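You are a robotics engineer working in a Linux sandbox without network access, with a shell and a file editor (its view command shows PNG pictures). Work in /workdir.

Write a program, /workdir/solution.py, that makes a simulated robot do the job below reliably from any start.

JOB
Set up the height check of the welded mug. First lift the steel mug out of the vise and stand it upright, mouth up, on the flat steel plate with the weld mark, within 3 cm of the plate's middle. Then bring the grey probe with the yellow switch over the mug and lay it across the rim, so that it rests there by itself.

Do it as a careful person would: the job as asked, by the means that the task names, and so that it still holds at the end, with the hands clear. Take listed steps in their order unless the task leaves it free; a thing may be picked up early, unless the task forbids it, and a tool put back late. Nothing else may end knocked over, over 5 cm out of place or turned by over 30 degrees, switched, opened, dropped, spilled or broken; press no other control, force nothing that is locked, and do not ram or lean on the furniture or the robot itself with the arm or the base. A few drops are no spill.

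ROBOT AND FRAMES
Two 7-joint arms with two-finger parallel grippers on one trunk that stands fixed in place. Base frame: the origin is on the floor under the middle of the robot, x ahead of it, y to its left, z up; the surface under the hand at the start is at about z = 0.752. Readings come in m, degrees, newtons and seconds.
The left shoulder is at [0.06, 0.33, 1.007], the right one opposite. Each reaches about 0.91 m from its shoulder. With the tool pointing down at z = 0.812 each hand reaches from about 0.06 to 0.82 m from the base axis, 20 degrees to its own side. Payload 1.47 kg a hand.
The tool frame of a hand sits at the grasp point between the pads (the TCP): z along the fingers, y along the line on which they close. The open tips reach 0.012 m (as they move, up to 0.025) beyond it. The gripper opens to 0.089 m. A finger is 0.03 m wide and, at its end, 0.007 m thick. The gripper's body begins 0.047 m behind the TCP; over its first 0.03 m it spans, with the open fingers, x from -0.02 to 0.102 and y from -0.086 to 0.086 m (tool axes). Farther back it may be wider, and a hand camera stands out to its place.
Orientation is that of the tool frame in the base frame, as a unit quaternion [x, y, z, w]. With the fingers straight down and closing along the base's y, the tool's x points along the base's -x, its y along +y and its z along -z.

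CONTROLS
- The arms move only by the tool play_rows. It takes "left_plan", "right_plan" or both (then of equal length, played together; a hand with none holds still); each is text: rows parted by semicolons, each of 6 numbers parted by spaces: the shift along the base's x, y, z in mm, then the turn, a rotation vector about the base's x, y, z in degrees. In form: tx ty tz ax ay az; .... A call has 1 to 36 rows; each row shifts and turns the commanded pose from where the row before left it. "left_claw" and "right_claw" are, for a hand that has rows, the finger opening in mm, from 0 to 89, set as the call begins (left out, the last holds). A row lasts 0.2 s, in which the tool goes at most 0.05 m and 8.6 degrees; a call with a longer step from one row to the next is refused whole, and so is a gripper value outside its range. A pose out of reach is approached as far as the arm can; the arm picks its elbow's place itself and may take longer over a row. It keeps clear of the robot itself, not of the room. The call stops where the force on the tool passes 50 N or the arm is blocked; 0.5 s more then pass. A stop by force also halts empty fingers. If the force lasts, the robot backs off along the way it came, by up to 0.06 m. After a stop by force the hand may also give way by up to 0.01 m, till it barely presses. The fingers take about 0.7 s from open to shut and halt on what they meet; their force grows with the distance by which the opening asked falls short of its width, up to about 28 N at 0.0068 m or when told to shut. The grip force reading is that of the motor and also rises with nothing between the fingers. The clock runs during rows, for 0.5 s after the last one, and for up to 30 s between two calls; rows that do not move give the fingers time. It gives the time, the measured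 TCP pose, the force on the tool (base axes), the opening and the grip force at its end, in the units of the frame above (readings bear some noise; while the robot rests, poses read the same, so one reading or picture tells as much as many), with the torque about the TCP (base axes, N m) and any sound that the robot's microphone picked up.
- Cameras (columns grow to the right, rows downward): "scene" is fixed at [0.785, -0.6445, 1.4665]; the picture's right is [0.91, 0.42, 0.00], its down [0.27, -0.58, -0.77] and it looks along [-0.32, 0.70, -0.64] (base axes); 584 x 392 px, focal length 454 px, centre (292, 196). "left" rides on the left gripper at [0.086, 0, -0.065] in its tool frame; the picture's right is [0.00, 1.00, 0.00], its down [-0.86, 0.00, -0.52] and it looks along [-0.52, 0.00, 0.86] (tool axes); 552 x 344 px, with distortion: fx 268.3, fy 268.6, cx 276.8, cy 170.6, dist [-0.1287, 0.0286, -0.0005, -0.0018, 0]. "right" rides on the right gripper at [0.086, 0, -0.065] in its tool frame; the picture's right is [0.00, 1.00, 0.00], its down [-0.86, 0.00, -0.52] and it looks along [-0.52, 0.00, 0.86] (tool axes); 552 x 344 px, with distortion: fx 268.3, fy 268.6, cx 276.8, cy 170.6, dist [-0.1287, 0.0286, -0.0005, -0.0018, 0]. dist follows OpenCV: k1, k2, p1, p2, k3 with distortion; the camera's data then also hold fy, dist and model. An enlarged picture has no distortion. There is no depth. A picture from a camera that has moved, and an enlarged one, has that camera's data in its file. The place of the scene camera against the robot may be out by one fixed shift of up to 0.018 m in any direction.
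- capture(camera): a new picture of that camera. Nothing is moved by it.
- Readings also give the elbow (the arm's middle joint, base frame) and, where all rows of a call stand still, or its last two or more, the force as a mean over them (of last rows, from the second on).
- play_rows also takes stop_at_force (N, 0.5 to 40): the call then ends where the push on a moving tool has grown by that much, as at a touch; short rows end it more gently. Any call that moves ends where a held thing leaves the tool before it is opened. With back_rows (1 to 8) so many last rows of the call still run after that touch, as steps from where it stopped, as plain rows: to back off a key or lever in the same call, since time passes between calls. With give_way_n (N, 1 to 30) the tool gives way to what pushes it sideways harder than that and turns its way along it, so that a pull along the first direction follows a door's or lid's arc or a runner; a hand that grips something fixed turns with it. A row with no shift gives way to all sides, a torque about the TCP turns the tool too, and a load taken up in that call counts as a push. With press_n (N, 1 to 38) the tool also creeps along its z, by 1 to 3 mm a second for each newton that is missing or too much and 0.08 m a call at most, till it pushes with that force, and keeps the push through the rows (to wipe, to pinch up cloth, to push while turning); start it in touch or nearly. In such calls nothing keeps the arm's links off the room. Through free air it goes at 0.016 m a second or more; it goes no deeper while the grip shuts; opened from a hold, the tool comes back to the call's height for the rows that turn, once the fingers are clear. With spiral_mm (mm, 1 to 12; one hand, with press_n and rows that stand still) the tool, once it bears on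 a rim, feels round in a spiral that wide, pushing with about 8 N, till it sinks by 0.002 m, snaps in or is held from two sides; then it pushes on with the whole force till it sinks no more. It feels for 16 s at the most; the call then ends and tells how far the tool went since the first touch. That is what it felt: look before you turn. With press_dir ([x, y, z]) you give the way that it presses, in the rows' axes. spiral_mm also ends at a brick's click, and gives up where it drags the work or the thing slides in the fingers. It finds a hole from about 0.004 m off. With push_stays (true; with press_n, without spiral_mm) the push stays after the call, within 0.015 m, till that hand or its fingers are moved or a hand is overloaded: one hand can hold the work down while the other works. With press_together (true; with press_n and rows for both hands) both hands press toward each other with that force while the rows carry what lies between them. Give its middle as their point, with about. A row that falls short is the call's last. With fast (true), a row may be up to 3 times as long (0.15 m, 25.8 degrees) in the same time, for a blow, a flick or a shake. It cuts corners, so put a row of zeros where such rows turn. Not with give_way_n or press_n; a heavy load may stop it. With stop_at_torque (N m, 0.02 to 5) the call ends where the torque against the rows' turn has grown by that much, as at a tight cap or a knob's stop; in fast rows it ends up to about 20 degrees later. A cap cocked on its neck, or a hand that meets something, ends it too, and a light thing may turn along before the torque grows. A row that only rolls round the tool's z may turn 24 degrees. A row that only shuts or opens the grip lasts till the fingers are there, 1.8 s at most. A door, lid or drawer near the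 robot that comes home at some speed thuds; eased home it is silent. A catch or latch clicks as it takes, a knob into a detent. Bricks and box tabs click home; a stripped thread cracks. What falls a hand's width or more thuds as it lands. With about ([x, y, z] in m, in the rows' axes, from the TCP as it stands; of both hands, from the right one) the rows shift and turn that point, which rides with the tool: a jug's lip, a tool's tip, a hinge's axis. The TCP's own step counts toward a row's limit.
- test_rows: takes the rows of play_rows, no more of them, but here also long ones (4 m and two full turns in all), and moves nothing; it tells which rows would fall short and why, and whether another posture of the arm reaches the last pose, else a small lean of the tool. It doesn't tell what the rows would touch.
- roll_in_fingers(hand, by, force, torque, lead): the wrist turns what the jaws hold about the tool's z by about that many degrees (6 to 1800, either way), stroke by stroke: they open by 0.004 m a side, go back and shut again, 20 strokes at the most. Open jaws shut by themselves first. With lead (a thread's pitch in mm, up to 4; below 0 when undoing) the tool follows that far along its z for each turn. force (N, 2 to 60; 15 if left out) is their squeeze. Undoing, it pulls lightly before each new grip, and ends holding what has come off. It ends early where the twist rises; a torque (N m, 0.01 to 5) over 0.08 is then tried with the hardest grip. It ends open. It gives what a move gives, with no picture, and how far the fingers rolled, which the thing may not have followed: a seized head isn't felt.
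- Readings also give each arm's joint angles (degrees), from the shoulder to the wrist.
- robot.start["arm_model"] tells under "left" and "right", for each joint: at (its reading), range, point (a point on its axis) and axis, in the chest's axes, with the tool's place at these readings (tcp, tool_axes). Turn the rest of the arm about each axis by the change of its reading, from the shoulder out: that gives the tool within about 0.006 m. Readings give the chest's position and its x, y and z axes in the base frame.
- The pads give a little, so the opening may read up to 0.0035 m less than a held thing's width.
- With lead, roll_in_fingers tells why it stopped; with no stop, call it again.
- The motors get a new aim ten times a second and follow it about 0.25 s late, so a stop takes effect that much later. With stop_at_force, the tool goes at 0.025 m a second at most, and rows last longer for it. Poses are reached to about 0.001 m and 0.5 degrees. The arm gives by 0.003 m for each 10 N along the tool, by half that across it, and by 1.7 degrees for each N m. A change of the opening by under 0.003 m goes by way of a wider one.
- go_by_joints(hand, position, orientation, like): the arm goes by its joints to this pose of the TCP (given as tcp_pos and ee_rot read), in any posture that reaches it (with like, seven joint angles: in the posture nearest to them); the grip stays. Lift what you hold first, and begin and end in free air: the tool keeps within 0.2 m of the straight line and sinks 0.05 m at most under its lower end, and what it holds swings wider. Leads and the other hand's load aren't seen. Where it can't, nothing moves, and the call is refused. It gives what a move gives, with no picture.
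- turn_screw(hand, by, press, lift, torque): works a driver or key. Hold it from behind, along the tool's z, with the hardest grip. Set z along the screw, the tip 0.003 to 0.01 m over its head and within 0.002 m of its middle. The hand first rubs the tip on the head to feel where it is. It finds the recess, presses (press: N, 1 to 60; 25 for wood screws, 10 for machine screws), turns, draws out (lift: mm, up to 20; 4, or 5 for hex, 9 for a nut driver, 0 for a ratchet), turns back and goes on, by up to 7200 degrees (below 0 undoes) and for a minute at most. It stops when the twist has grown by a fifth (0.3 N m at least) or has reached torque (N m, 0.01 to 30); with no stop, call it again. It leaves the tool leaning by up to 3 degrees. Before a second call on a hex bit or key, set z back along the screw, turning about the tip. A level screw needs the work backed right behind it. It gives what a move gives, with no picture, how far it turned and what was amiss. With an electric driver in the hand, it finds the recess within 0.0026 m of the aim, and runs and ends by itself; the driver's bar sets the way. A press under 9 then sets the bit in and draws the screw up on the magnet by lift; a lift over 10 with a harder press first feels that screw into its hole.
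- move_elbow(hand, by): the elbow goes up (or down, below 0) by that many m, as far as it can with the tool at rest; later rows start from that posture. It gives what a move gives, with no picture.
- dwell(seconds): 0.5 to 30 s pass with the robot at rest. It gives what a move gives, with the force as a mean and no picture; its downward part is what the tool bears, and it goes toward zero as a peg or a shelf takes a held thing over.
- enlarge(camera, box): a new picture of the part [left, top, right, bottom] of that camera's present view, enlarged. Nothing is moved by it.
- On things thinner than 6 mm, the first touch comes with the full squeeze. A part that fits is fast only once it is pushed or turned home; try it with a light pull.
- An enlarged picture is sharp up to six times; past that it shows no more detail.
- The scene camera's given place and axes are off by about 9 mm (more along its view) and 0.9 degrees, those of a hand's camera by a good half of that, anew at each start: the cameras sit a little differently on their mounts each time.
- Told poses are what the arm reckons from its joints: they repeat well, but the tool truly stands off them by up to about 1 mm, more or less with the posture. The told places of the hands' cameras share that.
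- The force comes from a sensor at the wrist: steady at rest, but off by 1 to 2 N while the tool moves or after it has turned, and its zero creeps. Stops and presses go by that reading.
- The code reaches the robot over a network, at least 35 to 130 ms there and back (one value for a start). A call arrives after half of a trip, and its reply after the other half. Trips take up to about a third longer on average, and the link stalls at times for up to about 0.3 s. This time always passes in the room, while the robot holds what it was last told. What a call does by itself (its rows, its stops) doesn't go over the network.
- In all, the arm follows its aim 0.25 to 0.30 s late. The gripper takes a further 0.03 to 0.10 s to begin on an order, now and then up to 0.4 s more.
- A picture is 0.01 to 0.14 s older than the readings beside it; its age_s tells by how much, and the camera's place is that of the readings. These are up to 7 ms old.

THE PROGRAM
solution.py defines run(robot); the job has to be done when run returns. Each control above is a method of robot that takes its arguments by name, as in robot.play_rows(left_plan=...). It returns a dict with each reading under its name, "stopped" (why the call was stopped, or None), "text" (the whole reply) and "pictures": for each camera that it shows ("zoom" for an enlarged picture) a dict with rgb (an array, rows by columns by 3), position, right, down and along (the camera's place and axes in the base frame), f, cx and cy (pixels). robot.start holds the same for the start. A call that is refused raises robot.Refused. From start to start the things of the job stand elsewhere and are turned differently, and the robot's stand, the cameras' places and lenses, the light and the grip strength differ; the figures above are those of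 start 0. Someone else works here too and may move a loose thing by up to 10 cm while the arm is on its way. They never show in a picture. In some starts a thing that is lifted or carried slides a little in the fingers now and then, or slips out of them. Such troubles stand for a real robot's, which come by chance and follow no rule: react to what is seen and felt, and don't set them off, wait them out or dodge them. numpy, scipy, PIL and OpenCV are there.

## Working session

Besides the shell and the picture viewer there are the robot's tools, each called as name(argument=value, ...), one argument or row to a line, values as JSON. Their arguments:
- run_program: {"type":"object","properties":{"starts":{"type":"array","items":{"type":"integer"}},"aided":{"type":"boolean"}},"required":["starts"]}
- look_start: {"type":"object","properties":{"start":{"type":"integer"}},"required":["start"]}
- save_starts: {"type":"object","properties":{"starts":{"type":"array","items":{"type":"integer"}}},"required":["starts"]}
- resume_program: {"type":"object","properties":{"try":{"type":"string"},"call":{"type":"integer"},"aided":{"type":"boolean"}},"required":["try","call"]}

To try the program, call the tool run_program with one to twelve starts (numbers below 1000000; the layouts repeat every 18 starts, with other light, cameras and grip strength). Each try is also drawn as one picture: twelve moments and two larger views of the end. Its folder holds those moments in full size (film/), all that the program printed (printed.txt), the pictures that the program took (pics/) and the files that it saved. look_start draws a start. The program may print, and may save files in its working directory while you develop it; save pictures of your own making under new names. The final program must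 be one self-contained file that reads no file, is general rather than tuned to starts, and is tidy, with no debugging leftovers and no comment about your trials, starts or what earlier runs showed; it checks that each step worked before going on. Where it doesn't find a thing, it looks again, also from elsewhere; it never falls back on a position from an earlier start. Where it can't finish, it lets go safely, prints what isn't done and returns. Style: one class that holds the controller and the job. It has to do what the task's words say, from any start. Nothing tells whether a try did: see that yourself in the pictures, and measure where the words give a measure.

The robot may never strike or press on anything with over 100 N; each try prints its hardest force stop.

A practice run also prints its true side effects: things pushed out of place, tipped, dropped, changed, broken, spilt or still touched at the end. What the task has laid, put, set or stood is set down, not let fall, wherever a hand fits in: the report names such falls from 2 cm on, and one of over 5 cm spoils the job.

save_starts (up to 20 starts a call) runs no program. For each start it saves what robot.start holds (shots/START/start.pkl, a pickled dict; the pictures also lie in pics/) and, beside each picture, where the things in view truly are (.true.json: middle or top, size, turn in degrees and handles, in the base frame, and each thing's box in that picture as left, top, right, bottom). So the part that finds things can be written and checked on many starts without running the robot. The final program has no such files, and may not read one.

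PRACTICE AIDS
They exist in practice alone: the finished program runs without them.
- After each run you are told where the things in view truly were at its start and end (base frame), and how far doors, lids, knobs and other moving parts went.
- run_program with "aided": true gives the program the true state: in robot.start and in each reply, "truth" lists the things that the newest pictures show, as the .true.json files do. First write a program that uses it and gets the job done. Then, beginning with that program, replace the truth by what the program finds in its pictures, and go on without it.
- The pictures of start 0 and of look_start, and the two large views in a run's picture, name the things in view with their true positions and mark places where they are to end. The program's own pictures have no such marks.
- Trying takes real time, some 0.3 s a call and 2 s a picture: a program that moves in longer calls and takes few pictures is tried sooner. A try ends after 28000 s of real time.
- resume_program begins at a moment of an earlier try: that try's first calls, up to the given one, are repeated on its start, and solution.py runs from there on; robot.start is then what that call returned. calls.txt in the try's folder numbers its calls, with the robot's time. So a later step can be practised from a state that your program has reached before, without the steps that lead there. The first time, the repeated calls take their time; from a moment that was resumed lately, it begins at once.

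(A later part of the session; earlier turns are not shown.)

```bash
cd /workdir; mkdir -p dev; cat > dev/base.py <<'E'
import numpy as np, pickle, cv2
from scipy.spatial.transform import Rotation as Rot

def unit(v):
    v=np.asarray(v,float); return v/np.linalg.norm(v)
def frame(z,x):
    z=unit(z); x=np.asarray(x,float); x=unit(x-z*(x@z)); return np.column_stack([x,np.cross(z,x),z])
class B:
    def __init__(s,robot):
        s.r=robot; s.st=dict(robot.start); s.n=0; s.log=[]
    def call(s,name,**k):
        o=getattr(s.r,name)(**k); s.st.update({a:b for a,b in o.items()}); s.last=o; return o
    def pose(s,h): return np.array(s.st[h+'_tcp_pos']),Rot.from_quat(s.st[h+'_ee_rot']).as_matrix()
    def rows(s,p0,R0,p,R,step=0.04,turn=7):
        rv=Rot.from_matrix(R@R0.T).as_rotvec(degrees=True); d=p-p0
        n=int(max(1,np.ceil(np.linalg.norm(d)/step),np.ceil(np.linalg.norm(rv)/turn)))
        return [np.r_[d*1000/n,rv/n]]*n
    def move(s,h,p,R=None,claw=None,step=0.04,turn=7,pad=0,**k):
        p0,R0=s.pose(h); R=R0 if R is None else R; p=np.array(p,float)
        rows=s.rows(p0,R0,p,R,step,turn)+[np.zeros(6)]*pad
        for i in range(0,len(rows),36):
            a={h+'_plan':';'.join(' '.join('%.3f'%v for v in r) for r in rows[i:i+36])}
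            if claw is not None: a[h+'_claw']=claw
            o=s.call('play_rows',**a,**k)
            if o['stopped']: print('STOP',o['stopped']); break
        q,Q=s.pose(h)
        print(h,'->',np.round(p,4),'err',np.round((q-p)*1000,1),'rot %.1f'%np.degrees(Rot.from_matrix(Q@R.T).magnitude()),'F',s.st[h+'_force'],'T',s.st[h+'_ft_torque'],'gap',s.st[h+'_finger_gap'],s.st[h+'_grasp_force'],'q',s.st[h+'_joint angles'],'t',s.st['clock'],list(o.get('pictures',{})))
        return o
    def grip(s,h,mm,n=4):
        p,R=s.pose(h); return s.move(h,p,R,claw=mm,pad=n)
    def snap(s,cam,box=None,tag=''):
        o=s.call('capture',camera=cam) if box is None else s.call('enlarge',camera=cam,box=[int(b) for b in box])
        pic=list(o['pictures'].values())[0]
        s.log.append(dict(cam=cam,box=box,tag=tag,pic=pic,truth=o.get('truth'),st={k:v for k,v in s.st.items() if k not in('pictures','arm_model','truth')}))
        pickle.dump(s.log,open('log.pkl','wb')); return pic
def proj(pic,P):
    d=np.asarray(P)-pic['position']; z=d@pic['along']
    return np.array([pic['cx']+pic['f']*(d@pic['right'])/z,pic['cy']+pic['f']*(d@pic['down'])/z])
E
cat > dev/e1.py <<'E'
def run(robot):
    b=B(robot); T={t['name']:t for t in robot.start['truth']}
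    print(robot.start['truth'])
    m=np.array(T['steel mug']['centre']); pr=np.array(T['laser height probe']['centre'])
    sc=robot.start['pictures']['scene']
    for P in (m,pr,T['weld test plate']['centre']):
        u=proj(sc,P); pic=b.snap('scene',[u[0]-60,u[1]-45,u[0]+60,u[1]+45]); print({k:(v if k!='rgb' else v.shape) for k,v in pic.items()}); print(b.last['text'])
    b.move('left',[0.35,0.4,1.15])
    R=frame([0.2,0,-1],[-1,0,0])
    o=b.move('right',[0.68,m[1],1.02],R); print(o['text'])
    pic=b.snap('right'); u=proj(pic,m); pic=b.snap('right',[u[0]-90,u[1]-70,u[0]+90,u[1]+70]); print({k:(v if k!='rgb' else v.shape) for k,v in pic.items()})
    R=frame([1,0,-1],[-1,0,0])
    b.move('right',[0.62,m[1],0.88],R)
    pic=b.snap('right'); u=proj(pic,m); b.snap('right',[u[0]-110,u[1]-80,u[0]+110,u[1]+80])
    R=frame([-0.3,0,-1],[-1,0,0])
    b.move('right',[0.6,m[1],1.0])
    b.move('right',[0.72,m[1],1.0],R)
    pic=b.snap('right'); u=proj(pic,m); b.snap('right',[u[0]-110,u[1]-80,u[0]+110,min(344,u[1]+80)])
    b.move('right',[0.4,-0.35,1.1],frame([0,0,-1],[-1,0,0]))
    R=frame([0.1,-0.8,-1],[0,1,0])
    b.move('left',[0.6,0.2,1.1],R)
    b.move('left',[m[0]-0.01,m[1]+0.12,0.89],R)
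    pic=b.snap('left'); u=proj(pic,m); b.snap('left',[u[0]-110,u[1]-80,u[0]+110,u[1]+80])
    b.move('left',[0.7,pr[1],0.92],frame([0,0,-1],[-1,0,0]))
    pic=b.snap('left'); u=proj(pic,pr); b.snap('left',[u[0]-110,u[1]-80,u[0]+110,u[1]+80])
E
cat dev/base.py dev/e1.py > solution.py
```

```text
(no output)
```

run_program(
  starts=[2],
  aided=true,
)

```text
start 2: the program ran to its end; ended at 25 s after 22 calls; force stops 0; side effects: none; picture: runs/003_start2/film.png
truly, at the start (base frame, m): steel mug middle [0.786, -0.089, 0.856], turned 90.0 degrees; weld test plate middle [0.516, 0.005, 0.758], turned 57.0 degrees; laser height probe middle [0.746, 0.07, 0.767], turned 0.0 degrees
truly, at the end (base frame, m): steel mug middle [0.786, -0.089, 0.856], turned 90.0 degrees; weld test plate middle [0.516, 0.005, 0.758], turned 57.0 degrees; laser height probe middle [0.746, 0.07, 0.767], turned 0.0 degrees; probe switch middle [0.69, 0.07, 0.789], turned to 0.0 degrees (shut 0.0, open 60.0); pendant stop button middle [0.81, 0.221, 0.836], slid to 0.0 (shut 0.0, open 0.006); pendant enabling button middle [0.755, 0.245, 0.796], slid to -0.0 (shut 0.0, open 0.003); vise jaw middle [0.795, -0.155, 0.822], slid to 0.0 (shut -0.07, open 0.036); machine vise middle [0.795, -0.149, 0.798], turned -90.0 degrees; RUN key middle [0.738, 0.334, 0.812], slid to -0.0 (shut 0.0, open 0.002); SPEED key middle [0.761, 0.352, 0.812], slid to -0.0 (shut 0.0, open 0.002); pendant mode switch middle [0.901, 0.288, 0.826], turned to 0.0 degrees (shut 0.0, open 60.0); teach pendant middle [0.756, 0.388, 0.785], turned -142.0 degrees; clear spatter guard middle [0.722, -0.319, 0.787], turned -96.0 degrees; vise screw middle [0.795, -0.333, 0.821],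 turned to 0.0 degrees (shut 0.0, open 360.0)
truly, parts that move: vise jaw slides from -70 (shut) to 36 (open) mm: 0 at the start, 0 to 0 on the way, 0 at the end; probe switch turns from 0 (shut) to 60 (open) degrees: 0 at the start, 0 to 0 on the way, 0 at the end; vise screw turns from 0 (shut) to 360 (open) degrees: 0 at the start, 0 to 0 on the way, 0 at the end; pendant stop button slides from 0 (shut) to 6 (open) mm: 0 at the start, 0 to 0 on the way, 0 at the end; pendant enabling button slides from 0 (shut) to 3 (open) mm: -0 at the start, -0 to -0 on the way, -0 at the end; RUN key slides from 0 (shut) to 2 (open) mm: -0 at the start, -0 to -0 on the way, -0 at the end; GAS key slides from 0 (shut) to 2 (open) mm: -0 at the start, -0 to -0 on the way, -0 at the end; HOLD key slides from 0 (shut) to 2 (open) mm: -0 at the start, -0 to -0 on the way, -0 at the end
52.4, -46.9, -35.6, 113.9, -25.9, 105.3, -161.1] t 2.1 []
right -> [ 0.68  -0.089  1.02 ] err [ 0.5 -0.5  0.6] rot 0.2 F [0.2, -0.2, 0.4] T [0.03, 0.05, 0.01] gap 0.0889 0.1 q [42.2, 33.7, -29.9, 68.9, 13.2, 70.5, -165.2] t 5.4 []
clock: 5.4
left_tcp_pos: [0.3496, 0.4003, 1.1501]
left_ee_rot: [0.0, 1.0, -0.001, 0.0]
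left_force: [-0.1, 0.1, 0.0]
left_ft_torque: [-0.01, -0.01, 0.0]
left_finger_gap: 0.0889
left_grasp_force: 0.0
left_joint angles: [52.4, -46.8, -35.5, 113.9, -26.0, 105.3, -161.0]
left_elbow: [-0.028, 0.4948, 1.239]
right_tcp_pos: [0.6805, -0.0895, 1.0206]
right_ee_rot: [-0.001, 0.995, -0.001, 0.098]
right_force: [0.2, -0.2, 0.4]
right_ft_torque: [0.03, 0.05, 0.01]
right_finger_gap: 0.0889
right_grasp_force: 0.1
right_joint angles: [42.2, 33.7, -29.9, 68.9, 13.2, 70.5, -165.2]
right_elbow: [0.2259, -0.2151, 1.2259]
right joints allow a turn about the tool's z of: [360.0, -10.0]
chest position: [0.0001, -0.0, 1.0071]
chest axes: [[1.0, 0.0, 0.0], [0.0, 1.0, 0.0], [0.0, 0.0, 1.0]]
{'position': array([ 0.5823, -0.0889,  1.0677]), 'right': array([-0.0016,  1.    , -0.0011]), 'down': array([0.7369, 0.0018, 0.6761]), 'along': array([ 6.761e-01,  3.000e-04, -7.369e-01]), 'f': 648.4, 'cx': 277.4, 'cy': 157.0, 'age_s': 0.042, 'rgb': (347, 552, 3)}
right -> [ 0.62  -0.089  0.88 ] err [0.  0.4 0.3] rot 0.2 F [0.0, -0.3, 0.5] T [0.03, 0.05, 0.03] gap 0.0889 0.0 q [78.7, 31.8, -55.9, 128.3, -10.1, -6.5, -133.0] t 8.0 []
right -> [ 0.6   -0.089  1.   ] err [ 0.2 -0.2 -0.8] rot 0.1 F [0.1, -0.3, 0.5] T [0.03, 0.06, 0.04] gap 0.0889 0.1 q [108.5, 18.5, -85.2, 127.8, -13.0, 10.4, -137.6] t 9.6 []
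right -> [ 0.72  -0.089  1.   ] err [-31.1  -0.2  -0.5] rot 16.0 F [0.0, -0.2, 0.4] T [0.03, 0.0, 0.0] gap 0.0889 0.1 q [30.2, 55.8, -33.4, 30.8, 27.5, 98.1, -166.1] t 12.5 []
right -> [ 0.4  -0.35  1.1 ] err [-0.8  0.2 -0.9] rot 0.1 F [0.0, -0.3, 0.5] T [0.06, -0.01, -0.01] gap 0.0889 0.1 q [51.6, -36.7, -37.7, 119.2, -21.4, 91.3, -160.7] t 15.7 []
left -> [0.6 0.2 1.1] err [-88.6  72.8  17.8] rot 34.8 F [0.1, -0.1, 0.1] T [0.01, 0.03, 0.1] gap 0.0889 0.0 q [144.2, -104.8, -19.5, 105.4, -86.1, 134.5, -175.4] t 19.1 []
left -> [0.776 0.031 0.89 ] err [-263.   238.6  225.8] rot 34.8 F [0.3, 0.0, 0.2] T [0.02, 0.07, 0.08] gap 0.0889 0.0 q [150.3, -106.8, -14.1, 105.6, -91.0, 139.7, -175.2] t 20.7 []
left -> [0.7  0.07 0.92] err [-3.3  5.1  3. ] rot 1.5 F [-0.1, -0.1, -0.4] T [0.01, -0.02, 0.01] gap 0.0889 0.0 q [175.0, -78.0, -80.5, 47.7, -87.5, 104.3, -137.3] t 24.4 []
```

```bash
cd /workdir; ls -R runs/003_start2 | head -70; cat runs/003_start2/calls.txt | cut -c1-200 | head -30; head -c 2500 runs/003_start2/printed.txt
cat > dev/mont.py <<'E'
import sys,pickle,cv2,numpy as np
def mont(ims,cols=3,w=552,labels=None):
    out=[]
    for i,im in enumerate(ims):
        h=int(im.shape[0]*w/im.shape[1]); im=cv2.resize(im,(w,h),interpolation=cv2.INTER_AREA if w<im.shape[1] else cv2.INTER_CUBIC)
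        cv2.putText(im,str(labels[i] if labels else i),(4,18),0,0.55,(0,255,255),2); out.append(im)
    H=max(i.shape[0] for i in out)
    out=[np.pad(i,((0,H-i.shape[0]),(0,0),(0,0))) for i in out]
    while len(out)%cols: out.append(out[0]*0)
    return np.vstack([np.hstack(out[i:i+cols]) for i in range(0,len(out),cols)])
if __name__=='__main__':
    L=pickle.load(open(sys.argv[1],'rb'))
    idx=[int(a) for a in sys.argv[2:]] or range(len(L))
    cv2.imwrite('/workdir/pics/m.png',mont([L[i]['pic']['rgb'][:,:,::-1].copy() for i in idx],labels=list(idx)))
E
python3 dev/mont.py runs/003_start2/log.pkl 0 1 2 3 4 5 6 7 8 11 12
```

```text
runs/003_start2:
calls.txt
film
film.png
log.pkl
pics
printed.txt
solution.py

runs/003_start2/film:
00_0s.png
01_0s.png
02_5s.png
03_5s.png
04_12s.png
05_12s.png
06_19s.png
07_19s.png
08_24s.png
09_24s.png
10_25s.png
11_25s.png

runs/003_start2/pics:
000_left.json
000_left.png
000_right.json
000_right.png
000_scene.json
000_scene.png
001_zoom.json
001_zoom.png
002_zoom.json
002_zoom.png
003_zoom.json
003_zoom.png
007_right.json
007_right.png
008_zoom.json
008_zoom.png
010_right.json
010_right.png
011_zoom.json
011_zoom.png
015_right.json
015_right.png
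016_zoom.json
016_zoom.png
021_left.json
021_left.png
022_zoom.json
022_zoom.png
025_left.json
025_left.png
026_zoom.json
026_zoom.png
1 0.1 s enlarge
2 0.2 s enlarge
3 0.3 s enlarge
4 2.1 s play_rows
5 5.4 s play_rows
6 5.5 s capture
7 5.6 s enlarge
8 8.0 s play_rows
9 8.1 s capture
10 8.2 s enlarge
11 9.6 s play_rows
12 12.5 s play_rows
13 12.6 s capture
14 12.7 s enlarge
15 15.7 s play_rows
16 19.1 s play_rows
17 20.7 s play_rows
18 20.8 s capture
19 20.9 s enlarge
20 24.4 s play_rows
21 24.5 s capture
22 24.6 s enlarge
[{'name': 'steel mug', 'centre': [0.786, -0.089, 0.856], 'size': [0.109, 0.07, 0.11], 'yaw': 90.0, 'tilt': 90, 'foot_top_z': [0.797, 0.915]}, {'name': 'weld test plate', 'centre': [0.516, 0.005, 0.758], 'size': [0.14, 0.1, 0.012], 'yaw': 57.0, 'tilt': 0, 'foot_top_z': [0.752, 0.764]}, {'name': 'laser height probe', 'centre': [0.746, 0.07, 0.767], 'size': [0.151, 0.04, 0.03], 'yaw': 0.0, 'tilt': 0, 'foot_top_z': [0.752, 0.782]}]
{'position': array([0.6305, 0.5603, 1.4678]), 'right': array([-0.9887,  0.1499,  0.    ]), 'down': array([ 0.0976,  0.644 , -0.7588]), 'along': array([-0.1137, -0.7502, -0.6513]), 'f': 2345.5, 'cx': 971.5, 'cy': 30.5, 'age_s': 0.035, 'rgb': (392, 584, 3)}
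4.36 times; it has an f, cx and cy of its own
{'position': array([0.6305, 0.5603, 1.4678]), 'right': array([-0.9887,  0.1499,  0.    ]), 'down': array([ 0.0976,  0.644 , -0.7588]), 'along': array([-0.1137, -0.7502, -0.6513]), 'f': 2345.5, 'cx': 836.4, 'cy': -457.3, 'age_s': 0.026, 'rgb': (392, 584, 3)}
4.36 times; it has an f, cx and cy of its own
{'position': array([0.6305, 0.5603, 1.4678]), 'right': array([-0.9887,  0.1499,  0.    ]), 'down': array([ 0.0976,  0.644 , -0.7588]), 'along': array([-0.1137, -0.7502, -0.6513]), 'f': 2345.5, 'cx': 213.6, 'cy': -248.3, 'age_s': 0.036, 'rgb': (392, 584, 3)}
4.36 times; it has an f, cx and cy of its own
left -> [0.35 0.4  1.15] err [-0.5  0.3  0.3] rot 0.3 F [-0.1, -0.4, 0.1] T [0.03, -0.02, 0.01] gap 0.0889 0.1 q [52.4, -46.9, -35.6, 113.9, -25.9, 105.3, -161.1] t 2.1 []
right -> [ 0.68  -0.089  1.02 ] err [ 0.5 -0.5  0.6] rot 0.2 F [0.2, -0.2, 0.4] T [0.03, 0.05, 0.01] gap 0.0889 0.1 q [42.2, 33.7, -29.9, 68.9, 13.2, 70.5, -165.2] t 5.4 []
clock: 5.4
left_tcp_pos: [0.3496, 0.4003, 1.1501]
left_ee_rot: [0.0, 1.0, -0.001, 0.0]
left_force: [-0.1, 0.1, 0.0]
left_ft_torque: [-0.01, -0.01, 0.0]
left_finger_gap: 0.0889
left_grasp_force: 0.0
left_joint angles: [52.4, -46.8, -35.5, 113.9, -26.0, 105.3, -161.0]
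left_elbow: [-0.028, 0.4948, 1.239]
right_tcp_pos: [0.6805, -0.0895, 1.0206]
right_ee_rot: [-0.001, 0.995, -0.001, 0.098]
right_force: [0.2, -0.2, 0.4]
right_ft_torque: [0.03, 0.05, 0.01]
right_finger_gap: 0.0889
right_grasp_force: 0.1
right_joint angles: [42.2, 33.7, -29.9, 68.9, 13.2, 70.5, -165.2]
right_elbow: [0.2259, -0.2151, 1.2259]
right joints allow a turn about the tool's z of: [360.0, -10.0]
chest position: [0.0001, -0.0, 1.0071]
chest axes: [[1.0, 0.0, 0.0], [0.0, 1.0, 0.0], [0.0, 0.0, 1.0]]
{'position': array([ 0.5823, -0.0889, 
```

View /workdir/pics/m.png

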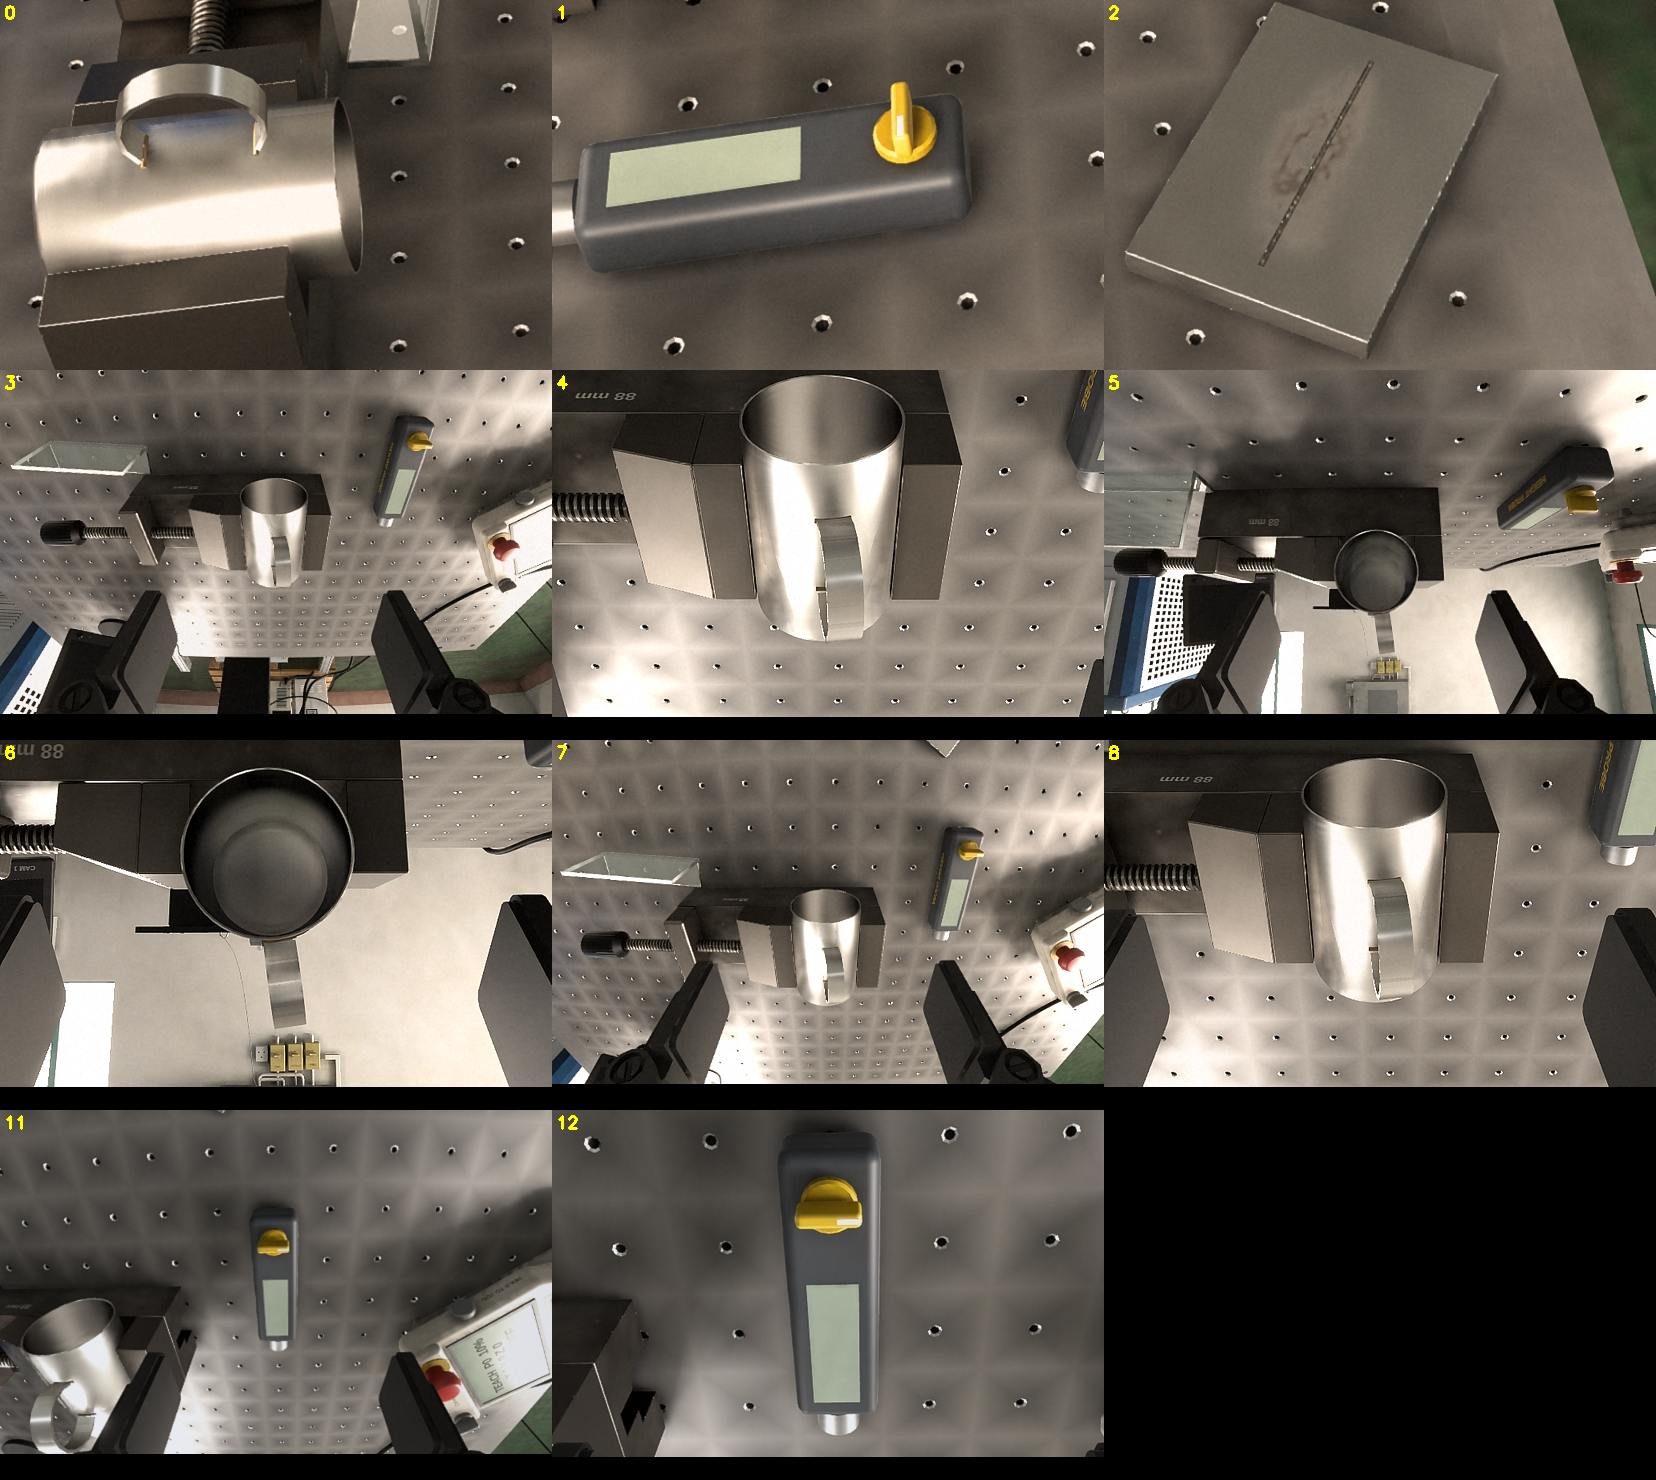

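```bash
cd /workdir
cat >> dev/base.py <<'E'
class Arm:
    def __init__(s,st,h):
        m=st['arm_model'][h]; C=np.array(st['chest axes']).T; o=np.array(st['chest position'])
        s.at=np.radians(m['at']); s.lo,s.hi=np.radians(m['range']).T
        s.pt=np.array(m['point'])@C.T+o; s.ax=np.array([unit(a) for a in m['axis']])@C.T
        s.p=C@np.array(m['tcp'])+o; s.R=Rot.from_matrix(C@np.array(m['tool_axes']).T).as_matrix()
    def fk(s,q):
        Rs=Rot.from_rotvec(s.ax*(q-s.at)[:,None]).as_matrix()
        R=np.eye(3); t=np.zeros(3); P=[];A=[]
        for i in range(7):
            P.append(R@s.pt[i]+t); A.append(R@s.ax[i])
            t=t+R@(s.pt[i]-Rs[i]@s.pt[i]); R=R@Rs[i]
        return R@s.p+t,R@s.R,np.array(P),np.array(A)
    def ik(s,p,R,q,it=80):
        q=q.copy()
        for _ in range(it):
            x,X,P,A=s.fk(q)
            e=np.r_[p-x,0.3*Rot.from_matrix(R@X.T).as_rotvec()]
            if np.linalg.norm(e)<2e-4: return q
            J=np.vstack([np.cross(A,x-P).T,0.3*A.T])
            dq=J.T@np.linalg.solve(J@J.T+1e-4*np.eye(6),e)
            dq*=min(1,0.3/np.abs(dq).max())
            q=np.clip(q+dq,s.lo+0.05,s.hi-0.05)
        return None
def pf(pic): return {k:v for k,v in pic.items() if k!='rgb'}
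E
cat > dev/k1.py <<'E'
import sys; sys.path.insert(0,'dev')
from base import *
st=pickle.load(open('shots/2/start.pkl','rb'))
np.set_printoptions(precision=3,suppress=True,linewidth=150)
for h in('left','right'):
    A=Arm(st,h); q0=np.radians([0,0,0,60,0,60,0])
    print(A.fk(q0*0)[0],A.fk(q0*0)[1],A.fk(q0*0)[2])
    for a in (30,45,60,75,90):
        a=np.radians(a); R=frame([np.sin(a),0,-np.cos(a)],[1,0,1])
        q=A.ik(np.array([0.74,-0.09,0.8365]),R,q0)
        R2=Rot.from_euler('y',90,degrees=True).as_matrix()@R
        q2=A.ik(np.array([0.5,-0.09,0.865]),R2,q)
        print(h,np.degrees(a).round(),np.degrees(q).round(),A.fk(q)[2][4],None if q2 is None else np.degrees(q2).round())
E
python3 dev/k1.py
cat > dev/e2.py <<'E'
def run(robot):
    b=B(robot); T={t['name']:t for t in robot.start['truth']}
    m=np.array(T['steel mug']['centre']); pl=np.array(T['weld test plate']['centre'])
    h='right'; A=Arm(robot.start,h)
    b.move('left',[0.35,0.4,1.15])
    mouth=m+[-0.055,-0.0027,-0.0195]
    a=np.radians(55); R=frame([np.sin(a),0,-np.cos(a)],[1,0,1])
    g=mouth+[0.0,0,0.001]-R[:,2]*0.006
    pre=g-R[:,2]*0.08
    q=A.ik(pre,R,np.radians([30,0,0,60,0,60,0]))
    o=b.call('go_by_joints',hand=h,position=list(pre+[0,0,0.05]),orientation=list(Rot.from_matrix(R).as_quat()),like=list(np.degrees(q))); print(o['text'])
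    def tr(tag):
        b.snap('scene',tag=tag); print(tag,[t for t in b.last['truth'] if 'mug' in t['name']])
        u=proj(b.st['pictures']['scene'],b.pose(h)[0]); b.snap('scene',[u[0]-100,u[1]-70,u[0]+100,u[1]+70]); b.snap(h)
    b.move(h,pre,R); tr('pre')
    b.move(h,g,R,stop_at_force=5); tr('at')
    b.grip(h,0); tr('grip')
    b.move(h,g+[0,0,0.06],step=0.01,pad=3); tr('lift')
    R2=Rot.from_euler('y',90,degrees=True).as_matrix()@R
    b.move(h,[0.6,g[1],0.93],step=0.02); 
    b.move(h,[pl[0],pl[1],0.90],R2,turn=5,pad=3); tr('over')
    o=b.move(h,[pl[0],pl[1],0.86],R2,stop_at_force=3); print(o['text']); tr('down')
    b.grip(h,89); p,_=b.pose(h); b.move(h,p-R2[:,2]*0.06); tr('end')
E
cat dev/base.py dev/e2.py > solution.py
```

```text
[-0.041  0.33   1.889] [[-1. -0. -0.]
 [ 0. -1. -0.]
 [-0. -0.  1.]] [[ 0.06   0.33   1.007]
 [ 0.06   0.33   1.007]
 [ 0.06   0.33   1.3  ]
 [ 0.113  0.33   1.3  ]
 [ 0.035  0.33   1.643]
 [ 0.035  0.33   1.643]
 [-0.041  0.33   1.74 ]]
left 30.0 [ 26.  65.  20.  50. -47.  49.  57.] [ 0.581 -0.026  1.03 ] None
left 45.0 [ 23.  59.  22.  65. -76.  39.  84.] [ 0.559 -0.015  1.005] None
left 60.0 [  19.   60.   30.   71. -110.   45.  109.] [ 0.538 -0.018  0.981] [ 18.  70.  56.  40. -28. 105.  53.]
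left 75.0 [  13.   65.   41.   77. -138.   61.  122.] [ 0.512 -0.026  0.939] [  3.  64.  69.  69. -45.  88.  64.]
left 90.0 [ -99. -112.   86.   79.    2.    3.  110.] [ 0.493 -0.019  0.863] [-130.  -32.  172.   90.    5.   58.   41.]
[-0.041 -0.33   1.889] [[-1. -0.  0.]
 [ 0. -1. -0.]
 [ 0. -0.  1.]] [[ 0.06  -0.33   1.007]
 [ 0.06  -0.33   1.007]
 [ 0.06  -0.33   1.3  ]
 [ 0.113 -0.33   1.3  ]
 [ 0.035 -0.33   1.643]
 [ 0.035 -0.33   1.643]
 [-0.041 -0.33   1.74 ]]
right 30.0 [ 11.  43.  12.  88. -41.  26.  51.] [ 0.575 -0.149  1.026] None
right 45.0 [ 12.  41.   8.  93. -84.  17.  93.] [ 0.568 -0.166  1.013] [ -2.  57.  40.  64.  -9. 108.  36.]
right 60.0 [  -6.   46.   34.   97. -129.   37.  122.] [ 0.547 -0.154  0.995] [-16.  49.  56.  85. -21.  91.  43.]
right 75.0 [-108.  -82.  117.  106.   17.  -32.   61.] [ 0.492 -0.156  0.864] [-147.  -23.  172.  103.   10.   69.   20.]
right 90.0 [-111.  -92.  123.   94.   52.  -42.   35.] [ 0.493 -0.134  0.774] [-122.  -15.  149.  118.   10.   49.   21.]
```

run_program(
  starts=[2],
  aided=true,
)

```text
start 2: the program ran to its end; ended at 34 s after 32 calls; force stops 0; side effects: none; picture: runs/004_start2/film.png
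truly, at the start (base frame, m): steel mug middle [0.786, -0.089, 0.856], turned 90.0 degrees; weld test plate middle [0.516, 0.005, 0.758], turned 57.0 degrees; laser height probe middle [0.746, 0.07, 0.767], turned 0.0 degrees
truly, at the end (base frame, m): steel mug middle [0.531, 0.007, 0.819], turned 8.0 degrees; weld test plate middle [0.516, 0.005, 0.758], turned 57.0 degrees; laser height probe middle [0.746, 0.07, 0.767], turned 0.0 degrees; probe switch middle [0.69, 0.07, 0.789], turned to 0.0 degrees (shut 0.0, open 60.0); vise jaw middle [0.795, -0.155, 0.822], slid to 0.0 (shut -0.07, open 0.036); machine vise middle [0.795, -0.149, 0.798], turned -90.0 degrees; pendant enabling button middle [0.755, 0.245, 0.796], slid to -0.0 (shut 0.0, open 0.003); pendant stop button middle [0.81, 0.221, 0.836], slid to 0.0 (shut 0.0, open 0.006); clear spatter guard middle [0.722, -0.319, 0.787], turned -96.0 degrees; RUN key middle [0.738, 0.334, 0.812], slid to -0.0 (shut 0.0, open 0.002); HOLD key middle [0.721, 0.356, 0.812], slid to -0.0 (shut 0.0, open 0.002); GAS key middle [0.703, 0.379, 0.812], slid to -0.0 (shut 0.0, open 0.002); SPEED key middle [0.761, 0.352, 0.812], slid to -0.0 (shut 0.0, open 0.002); vise screw middle [0.795, -0.333, 0.821], turned to 0.0 degrees (shut 0.0, open 360.0); REC key middle [0.744, 0.374, 0.812], slid to -0.0 (shut 0.0, open 0.002); teach pendant middle [0.756, 0.388, 0.785], turned -142.0 degrees
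truly, parts that move: vise jaw slides from -70 (shut) to 36 (open) mm: 0 at the start, 0 to 0 on the way, 0 at the end; probe switch turns from 0 (shut) to 60 (open) degrees: 0 at the start, 0 to 0 on the way, 0 at the end; vise screw turns from 0 (shut) to 360 (open) degrees: 0 at the start, 0 to 0 on the way, 0 at the end; pendant stop button slides from 0 (shut) to 6 (open) mm: 0 at the start, 0 to 0 on the way, 0 at the end; pendant enabling button slides from 0 (shut) to 3 (open) mm: -0 at the start, -0 to -0 on the way, -0 at the end; RUN key slides from 0 (shut) to 2 (open) mm: -0 at the start, -0 to -0 on the way, -0 at the end; pendant mode switch turns from 0 (shut) to 60 (open) degrees: 0 at the start, 0 to 0 on the way, 0 at the end; SPEED key slides from 0 (shut) to 2 (open) mm: -0 at the start, -0 to -0 on the way, -0 at the end
89, 0.916], 'size': [0.109, 0.07, 0.11], 'yaw': 90.0, 'tilt': 90, 'foot_top_z': [0.857, 0.975]}]
right -> [ 0.6    -0.0917  0.93  ] err [-0.3  0.2 -0.1] rot 0.0 F [-0.2, -0.4, -1.8] T [0.04, 0.12, 0.06] gap 0.0694 27.9 q [-4.4, 11.1, 31.9, 125.0, -106.9, 26.5, 120.0] t 21.8 []
right -> [0.516 0.005 0.9  ] err [ 0.3  0.3 -0.6] rot 0.2 F [0.2, -0.5, -1.6] T [0.07, 0.02, -0.04] gap 0.0694 27.3 q [11.0, 60.8, 43.4, 47.0, -13.5, 108.7, 43.9] t 27.6 []
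over [{'name': 'steel mug', 'centre': [0.531, 0.008, 0.838], 'size': [0.109, 0.07, 0.11], 'yaw': 8.0, 'tilt': 1, 'foot_top_z': [0.783, 0.894]}]
STOP stopped in row 1 (right hand): the force on the tool changed by as much as was asked; the commanded pose now lies on the row's line, as far along as the tool got
right -> [0.516 0.005 0.86 ] err [-0.1  0.1 20.1] rot 0.2 F [0.0, -0.1, -1.9] T [0.0, 0.01, 0.0] gap 0.0694 28.2 q [10.2, 61.0, 42.8, 50.2, -13.5, 105.8, 43.4] t 29.7 []
clock: 29.7
left_tcp_pos: [0.3506, 0.3994, 1.1501]
left_ee_rot: [0.0, 1.0, -0.001, 0.0]
left_force: [0.1, -0.1, 0.0]
left_ft_torque: [0.02, 0.01, 0.0]
left_finger_gap: 0.0889
left_grasp_force: 0.0
left_joint angles: [52.5, -46.6, -35.6, 113.8, -25.9, 105.2, -161.0]
left_elbow: [-0.027, 0.4939, 1.2391]
right_tcp_pos: [0.5159, 0.0051, 0.8801]
right_ee_rot: [0.953, 0.0, -0.302, 0.001]
right_force: [0.0, -0.1, -1.9]
right_ft_torque: [0.0, 0.01, 0.0]
right_finger_gap: 0.0694
right_grasp_force: 28.2
right_joint angles: [10.2, 61.0, 42.8, 50.2, -13.5, 105.8, 43.4]
right_elbow: [0.3239, -0.246, 1.115]
right joints allow a turn about the tool's z of: [140.0, -230.0]
chest position: [0.0001, -0.0, 1.0071]
chest axes: [[1.0, 0.0, 0.0], [0.0, 1.0, 0.0], [0.0, 0.0, 1.0]]
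stopped in row 1 (right hand): the force on the tool changed by as much as was asked; the commanded pose now lies on the row's line, as far along as the tool got
down [{'name': 'steel mug', 'centre': [0.531, 0.008, 0.819], 'size': [0.109, 0.07, 0.11], 'yaw': 8.0, 'tilt': 0, 'foot_top_z': [0.764, 0.875]}]
right -> [0.5159 0.0051 0.8801] err [-0.2  0.  -0.2] rot 0.1 F [0.0, -0.3, -0.1] T [0.03, 0.0, -0.02] gap 0.0889 0.1 q [10.1, 60.9, 42.8, 50.5, -13.4, 105.6, 43.4] t 32.1 []
right -> [0.5501 0.0051 0.929 ] err [-17.1  -0.7 -24.2] rot 0.0 F [0.0, -0.1, 0.0] T [0.01, 0.0, -0.01] gap 0.0889 0.1 q [19.9, 69.2, 37.1, 24.7, -12.5, 118.9, 40.3] t 33.2 []
end [{'name': 'steel mug', 'centre': [0.531, 0.007, 0.819], 'size': [0.109, 0.07, 0.11], 'yaw': 8.0, 'tilt': 0, 'foot_top_z': [0.764, 0.874]}]
```

```bash
cd /workdir; grep -E "^right ->|^(pre|at|grip|lift)" runs/004_start2/printed.txt | head -12; python3 dev/mont.py runs/004_start2/log.pkl 1 2 4 7 8 10 13 14 17 16 19 20
```

```text
right -> [ 0.6606 -0.0917  0.8868] err [ 1.  -0.2 -0.1] rot 0.1 F [-0.4, 0.5, 0.3] T [-0.03, -0.05, -0.05] gap 0.0889 0.0 q [-2.0, 25.8, 28.1, 113.1, -114.6, 28.9, 121.4] t 9.3 []
pre [{'name': 'steel mug', 'centre': [0.786, -0.089, 0.856], 'size': [0.109, 0.07, 0.11], 'yaw': 90.0, 'tilt': 90, 'foot_top_z': [0.797, 0.915]}]
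right -> [ 0.7261 -0.0917  0.8409] err [-0.4 -0.2 -0.4] rot 0.1 F [-0.2, -0.3, 0.3] T [0.02, 0.02, 0.04] gap 0.0889 0.1 q [-1.9, 41.2, 27.6, 98.6, -118.6, 29.8, 118.0] t 13.4 []
at [{'name': 'steel mug', 'centre': [0.786, -0.089, 0.856], 'size': [0.109, 0.07, 0.11], 'yaw': 90.0, 'tilt': 90, 'foot_top_z': [0.797, 0.915]}]
right -> [ 0.7257 -0.0919  0.8405] err [-0.5  0.2  0.4] rot 0.4 F [0.0, 1.8, -0.1] T [0.07, -0.07, 0.1] gap 0.0694 27.3 q [-1.8, 41.1, 27.5, 98.7, -118.7, 29.8, 117.7] t 15.7 []
grip [{'name': 'steel mug', 'centre': [0.786, -0.089, 0.856], 'size': [0.109, 0.07, 0.11], 'yaw': 90.0, 'tilt': 90, 'foot_top_z': [0.797, 0.915]}]
right -> [ 0.7261 -0.0917  0.9009] err [ 0.3 -0.3  0.3] rot 0.4 F [-0.3, -0.4, -2.1] T [0.03, 0.07, 0.05] gap 0.0694 27.5 q [-3.2, 34.5, 28.5, 99.8, -108.2, 27.3, 108.8] t 18.6 []
lift [{'name': 'steel mug', 'centre': [0.787, -0.089, 0.916], 'size': [0.109, 0.07, 0.11], 'yaw': 90.0, 'tilt': 90, 'foot_top_z': [0.857, 0.975]}]
right -> [ 0.6    -0.0917  0.93  ] err [-0.3  0.2 -0.1] rot 0.0 F [-0.2, -0.4, -1.8] T [0.04, 0.12, 0.06] gap 0.0694 27.9 q [-4.4, 11.1, 31.9, 125.0, -106.9, 26.5, 120.0] t 21.8 []
right -> [0.516 0.005 0.9  ] err [ 0.3  0.3 -0.6] rot 0.2 F [0.2, -0.5, -1.6] T [0.07, 0.02, -0.04] gap 0.0694 27.3 q [11.0, 60.8, 43.4, 47.0, -13.5, 108.7, 43.9] t 27.6 []
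right -> [0.516 0.005 0.86 ] err [-0.1  0.1 20.1] rot 0.2 F [0.0, -0.1, -1.9] T [0.0, 0.01, 0.0] gap 0.0694 28.2 q [10.2, 61.0, 42.8, 50.2, -13.5, 105.8, 43.4] t 29.7 []
right -> [0.5159 0.0051 0.8801] err [-0.2  0.  -0.2] rot 0.1 F [0.0, -0.3, -0.1] T [0.03, 0.0, -0.02] gap 0.0889 0.1 q [10.1, 60.9, 42.8, 50.5, -13.4, 105.6, 43.4] t 32.1 []
```

View /workdir/pics/m.png

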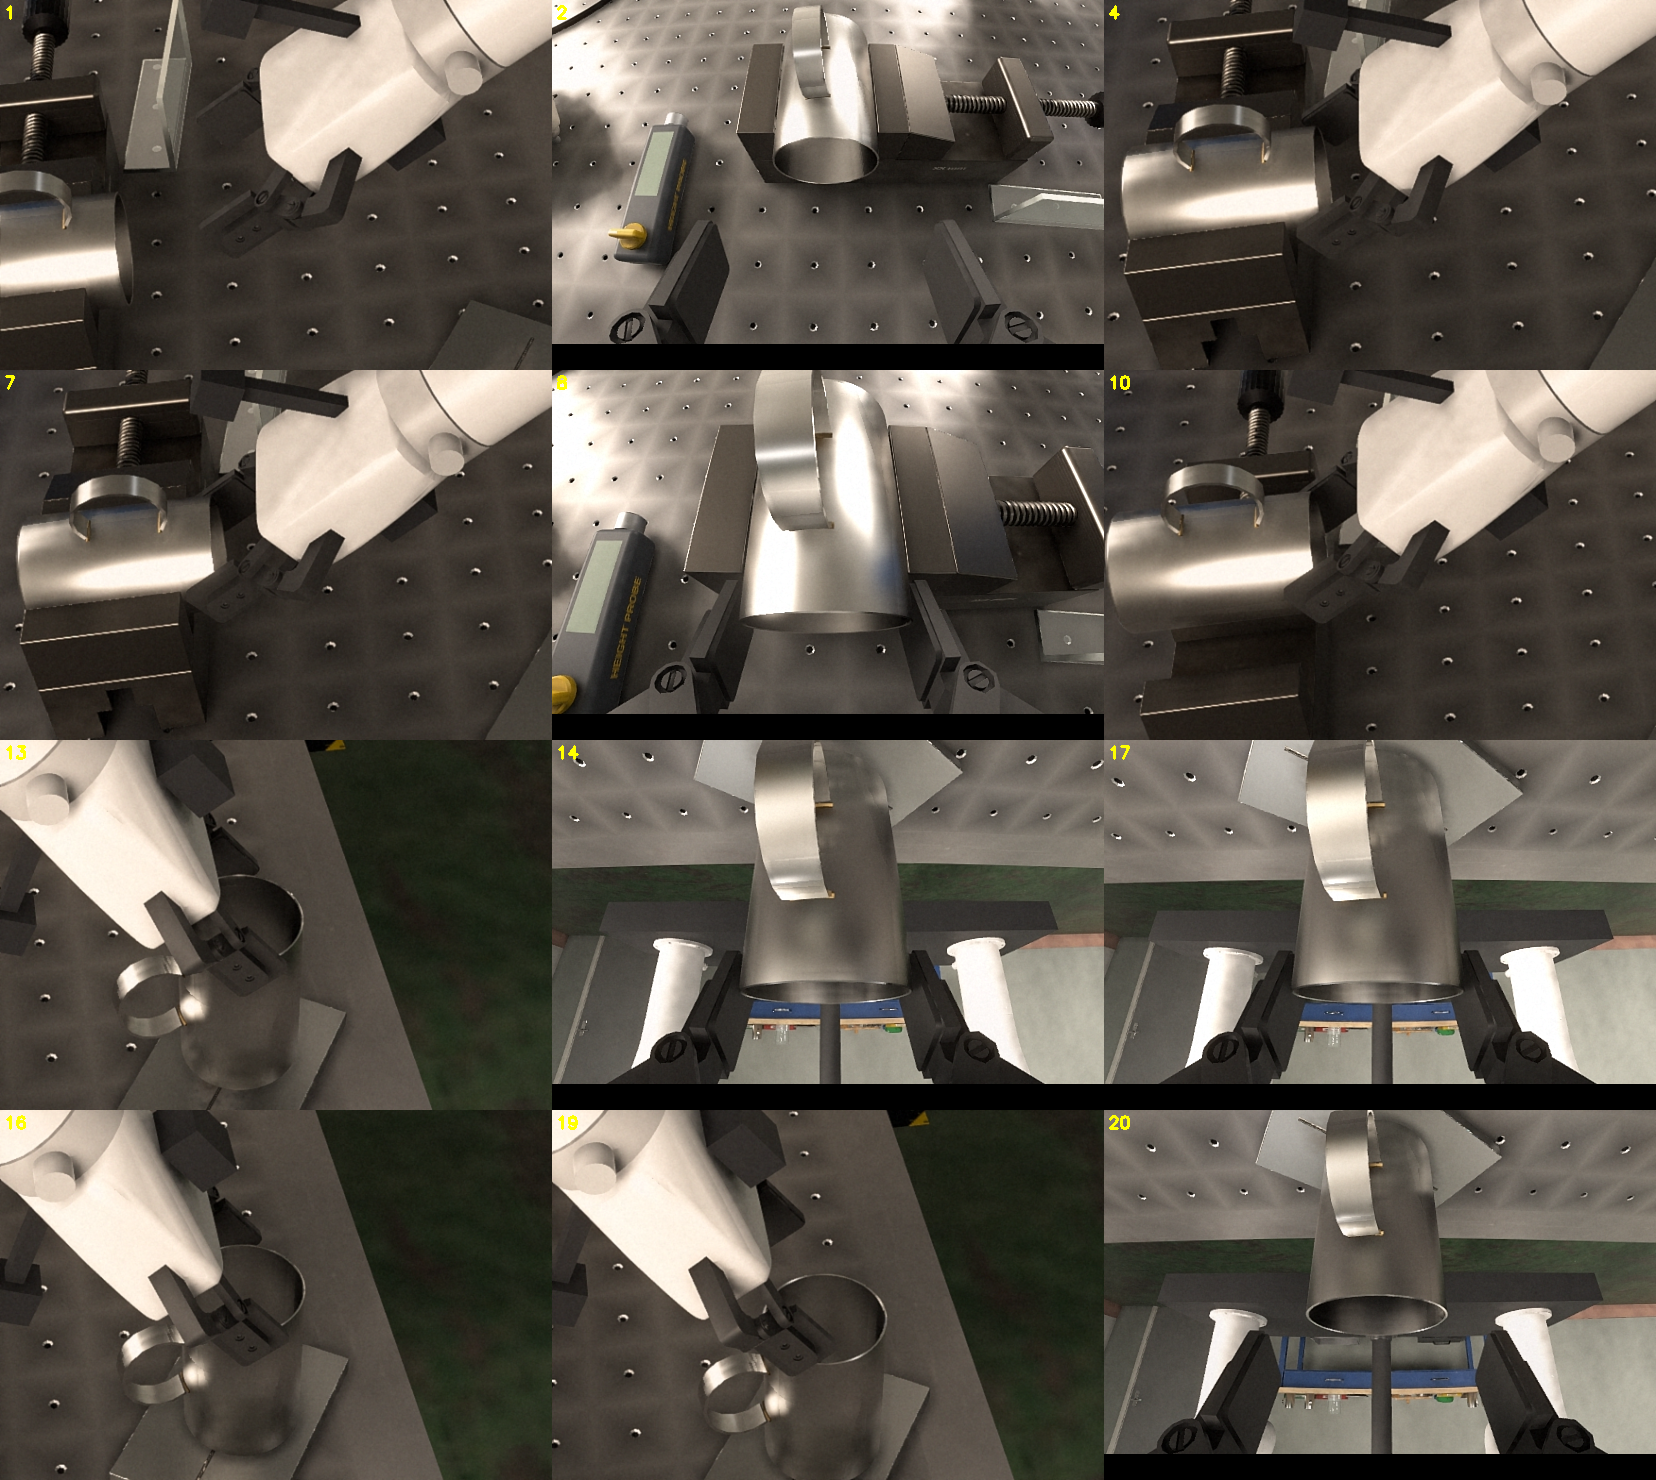

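```bash
cd /workdir; cat > dev/e3.py <<'E'
def Rz(d): return Rot.from_euler('z',d,degrees=True).as_matrix()
def run(robot):
    b=B(robot); T={t['name']:t for t in robot.start['truth']}
    import builtins; P=builtins.print; out=open('long.txt','w')
    globals()['print']=lambda *a: (P(*a,file=out),out.flush())
    seen={}
    def tr(tag,h=None):
        for t in b.last.get('truth') or []: T[t['name']]=t
        s=[]
        for n in('steel mug','weld test plate','laser height probe'):
            t=T[n]; v=(t['centre'],t['yaw'],t['tilt'])
            if seen.get(n)!=v: s.append('%s %s'%(n.split()[-1],v)); seen[n]=v
        h=h or hand; p,R=b.pose(h)
        print(tag,b.st['clock'],b.last.get('stopped'),'|',*s,'| rel',[np.round(R.T@(np.array(T[n]['centre'])-p)*1000).tolist() for n in('steel mug','laser height probe')],b.st[h+'_finger_gap'])
    m=np.array(T['steel mug']['centre'])
    hand=h='right' if m[1]<0.2 else 'left'; o_='left' if h=='right' else 'right'; sg=1 if h=='left' else -1
    A=Arm(robot.start,h)
    b.move(o_,[0.3,-sg*0.4,1.15]); tr('park')
    Y=Rz(T['steel mug']['yaw']-90)
    mouth=m+Y@[-0.055,-0.0027,-0.0195]
    a=np.radians(55); R=Y@frame([np.sin(a),0,-np.cos(a)],[1,0,1])
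    g=mouth+Y@[-0.004,0,-0.001]
    pre=g-R[:,2]*0.08
    q=A.ik(pre,R,np.radians([-30*sg,0,0,60,0,60,0]))
    b.call('go_by_joints',hand=h,position=list(pre+[0,0,0.05]),orientation=list(Rot.from_matrix(R).as_quat()),like=list(np.degrees(q))); tr('joints')
    b.move(h,pre,R); b.snap('scene'); tr('pre')
    b.move(h,g,R,stop_at_force=5); tr('at')
    b.grip(h,0); tr('grip')
    for k in range(2): b.move(h,g+[0,0,0.035*(k+1)],step=0.01); tr('lift')
    pl=np.array(T['weld test plate']['centre'])
    R2=Rz(sg*70)@Y@Rot.from_euler('y',90,degrees=True).as_matrix()@Y.T@R
    p0,R0=b.pose(h); p1=p0+Y@[-0.1,0,0.03]; b.move(h,p1,step=0.02); tr('back')
    p2=np.array([pl[0],pl[1],0.92]); rv=Rot.from_matrix(R2@R0.T).as_rotvec()
    for k in range(1,5):
        b.move(h,p1+(p2-p1)*k/4,Rot.from_rotvec(rv*k/4).as_matrix()@R0,turn=5); tr('carry')
    b.snap('scene'); tr('over'); 
    if b.st[h+'_finger_gap']>0.05:
        pl=np.array(T['weld test plate']['centre']); b.move(h,[pl[0],pl[1],0.92])
        b.move(h,[pl[0],pl[1],0.86],R2,stop_at_force=3); tr('down')
    b.grip(h,89); p,_=b.pose(h); b.move(h,p-R2[:,2]*0.03+[0,0,0.04]); tr('free')
    pr=T['laser height probe']; R=Rz(pr['yaw'])@frame([0,0,-1],[1,0,0]); c=np.array(pr['centre'])
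    b.move(h,b.pose(h)[0]+[0,0,0.05]); b.move(h,[c[0]-0.05,c[1],0.95],R);b.move(h,c+[0,0,0.1],R); b.snap('scene'); tr('probe pre')
    pr=T['laser height probe']; R=Rz(pr['yaw'])@frame([0,0,-1],[1,0,0]); c=np.array(pr['centre'])
    b.move(h,c+[0,0,0.1],R,claw=60); b.move(h,c+[0,0,0.012],stop_at_force=6); tr('probe at')
    b.grip(h,0); tr('grip')
    for k in range(3): b.move(h,c+[0,0,0.012+0.055*(k+1)],step=0.02); tr('lift')
    mg=T['steel mug']; t=np.array(mg['centre'])-Rz(mg['yaw'])@[0.0195,0,0]; t[2]=0.93
    p0,_=b.pose(h)
    for k in range(1,4): b.move(h,p0+(t-p0)*k/3,step=0.02); tr('carry')
    b.snap('scene'); tr('over')
    if b.st[h+'_finger_gap']>0.02:
        b.move(h,t-[0,0,0.05],stop_at_force=3); tr('down')
    b.grip(h,60); b.move(h,b.pose(h)[0]+[0,0,0.08]); b.snap('scene'); tr('end')
E
cat dev/base.py dev/e3.py > solution.py
```

```text
(no output)
```

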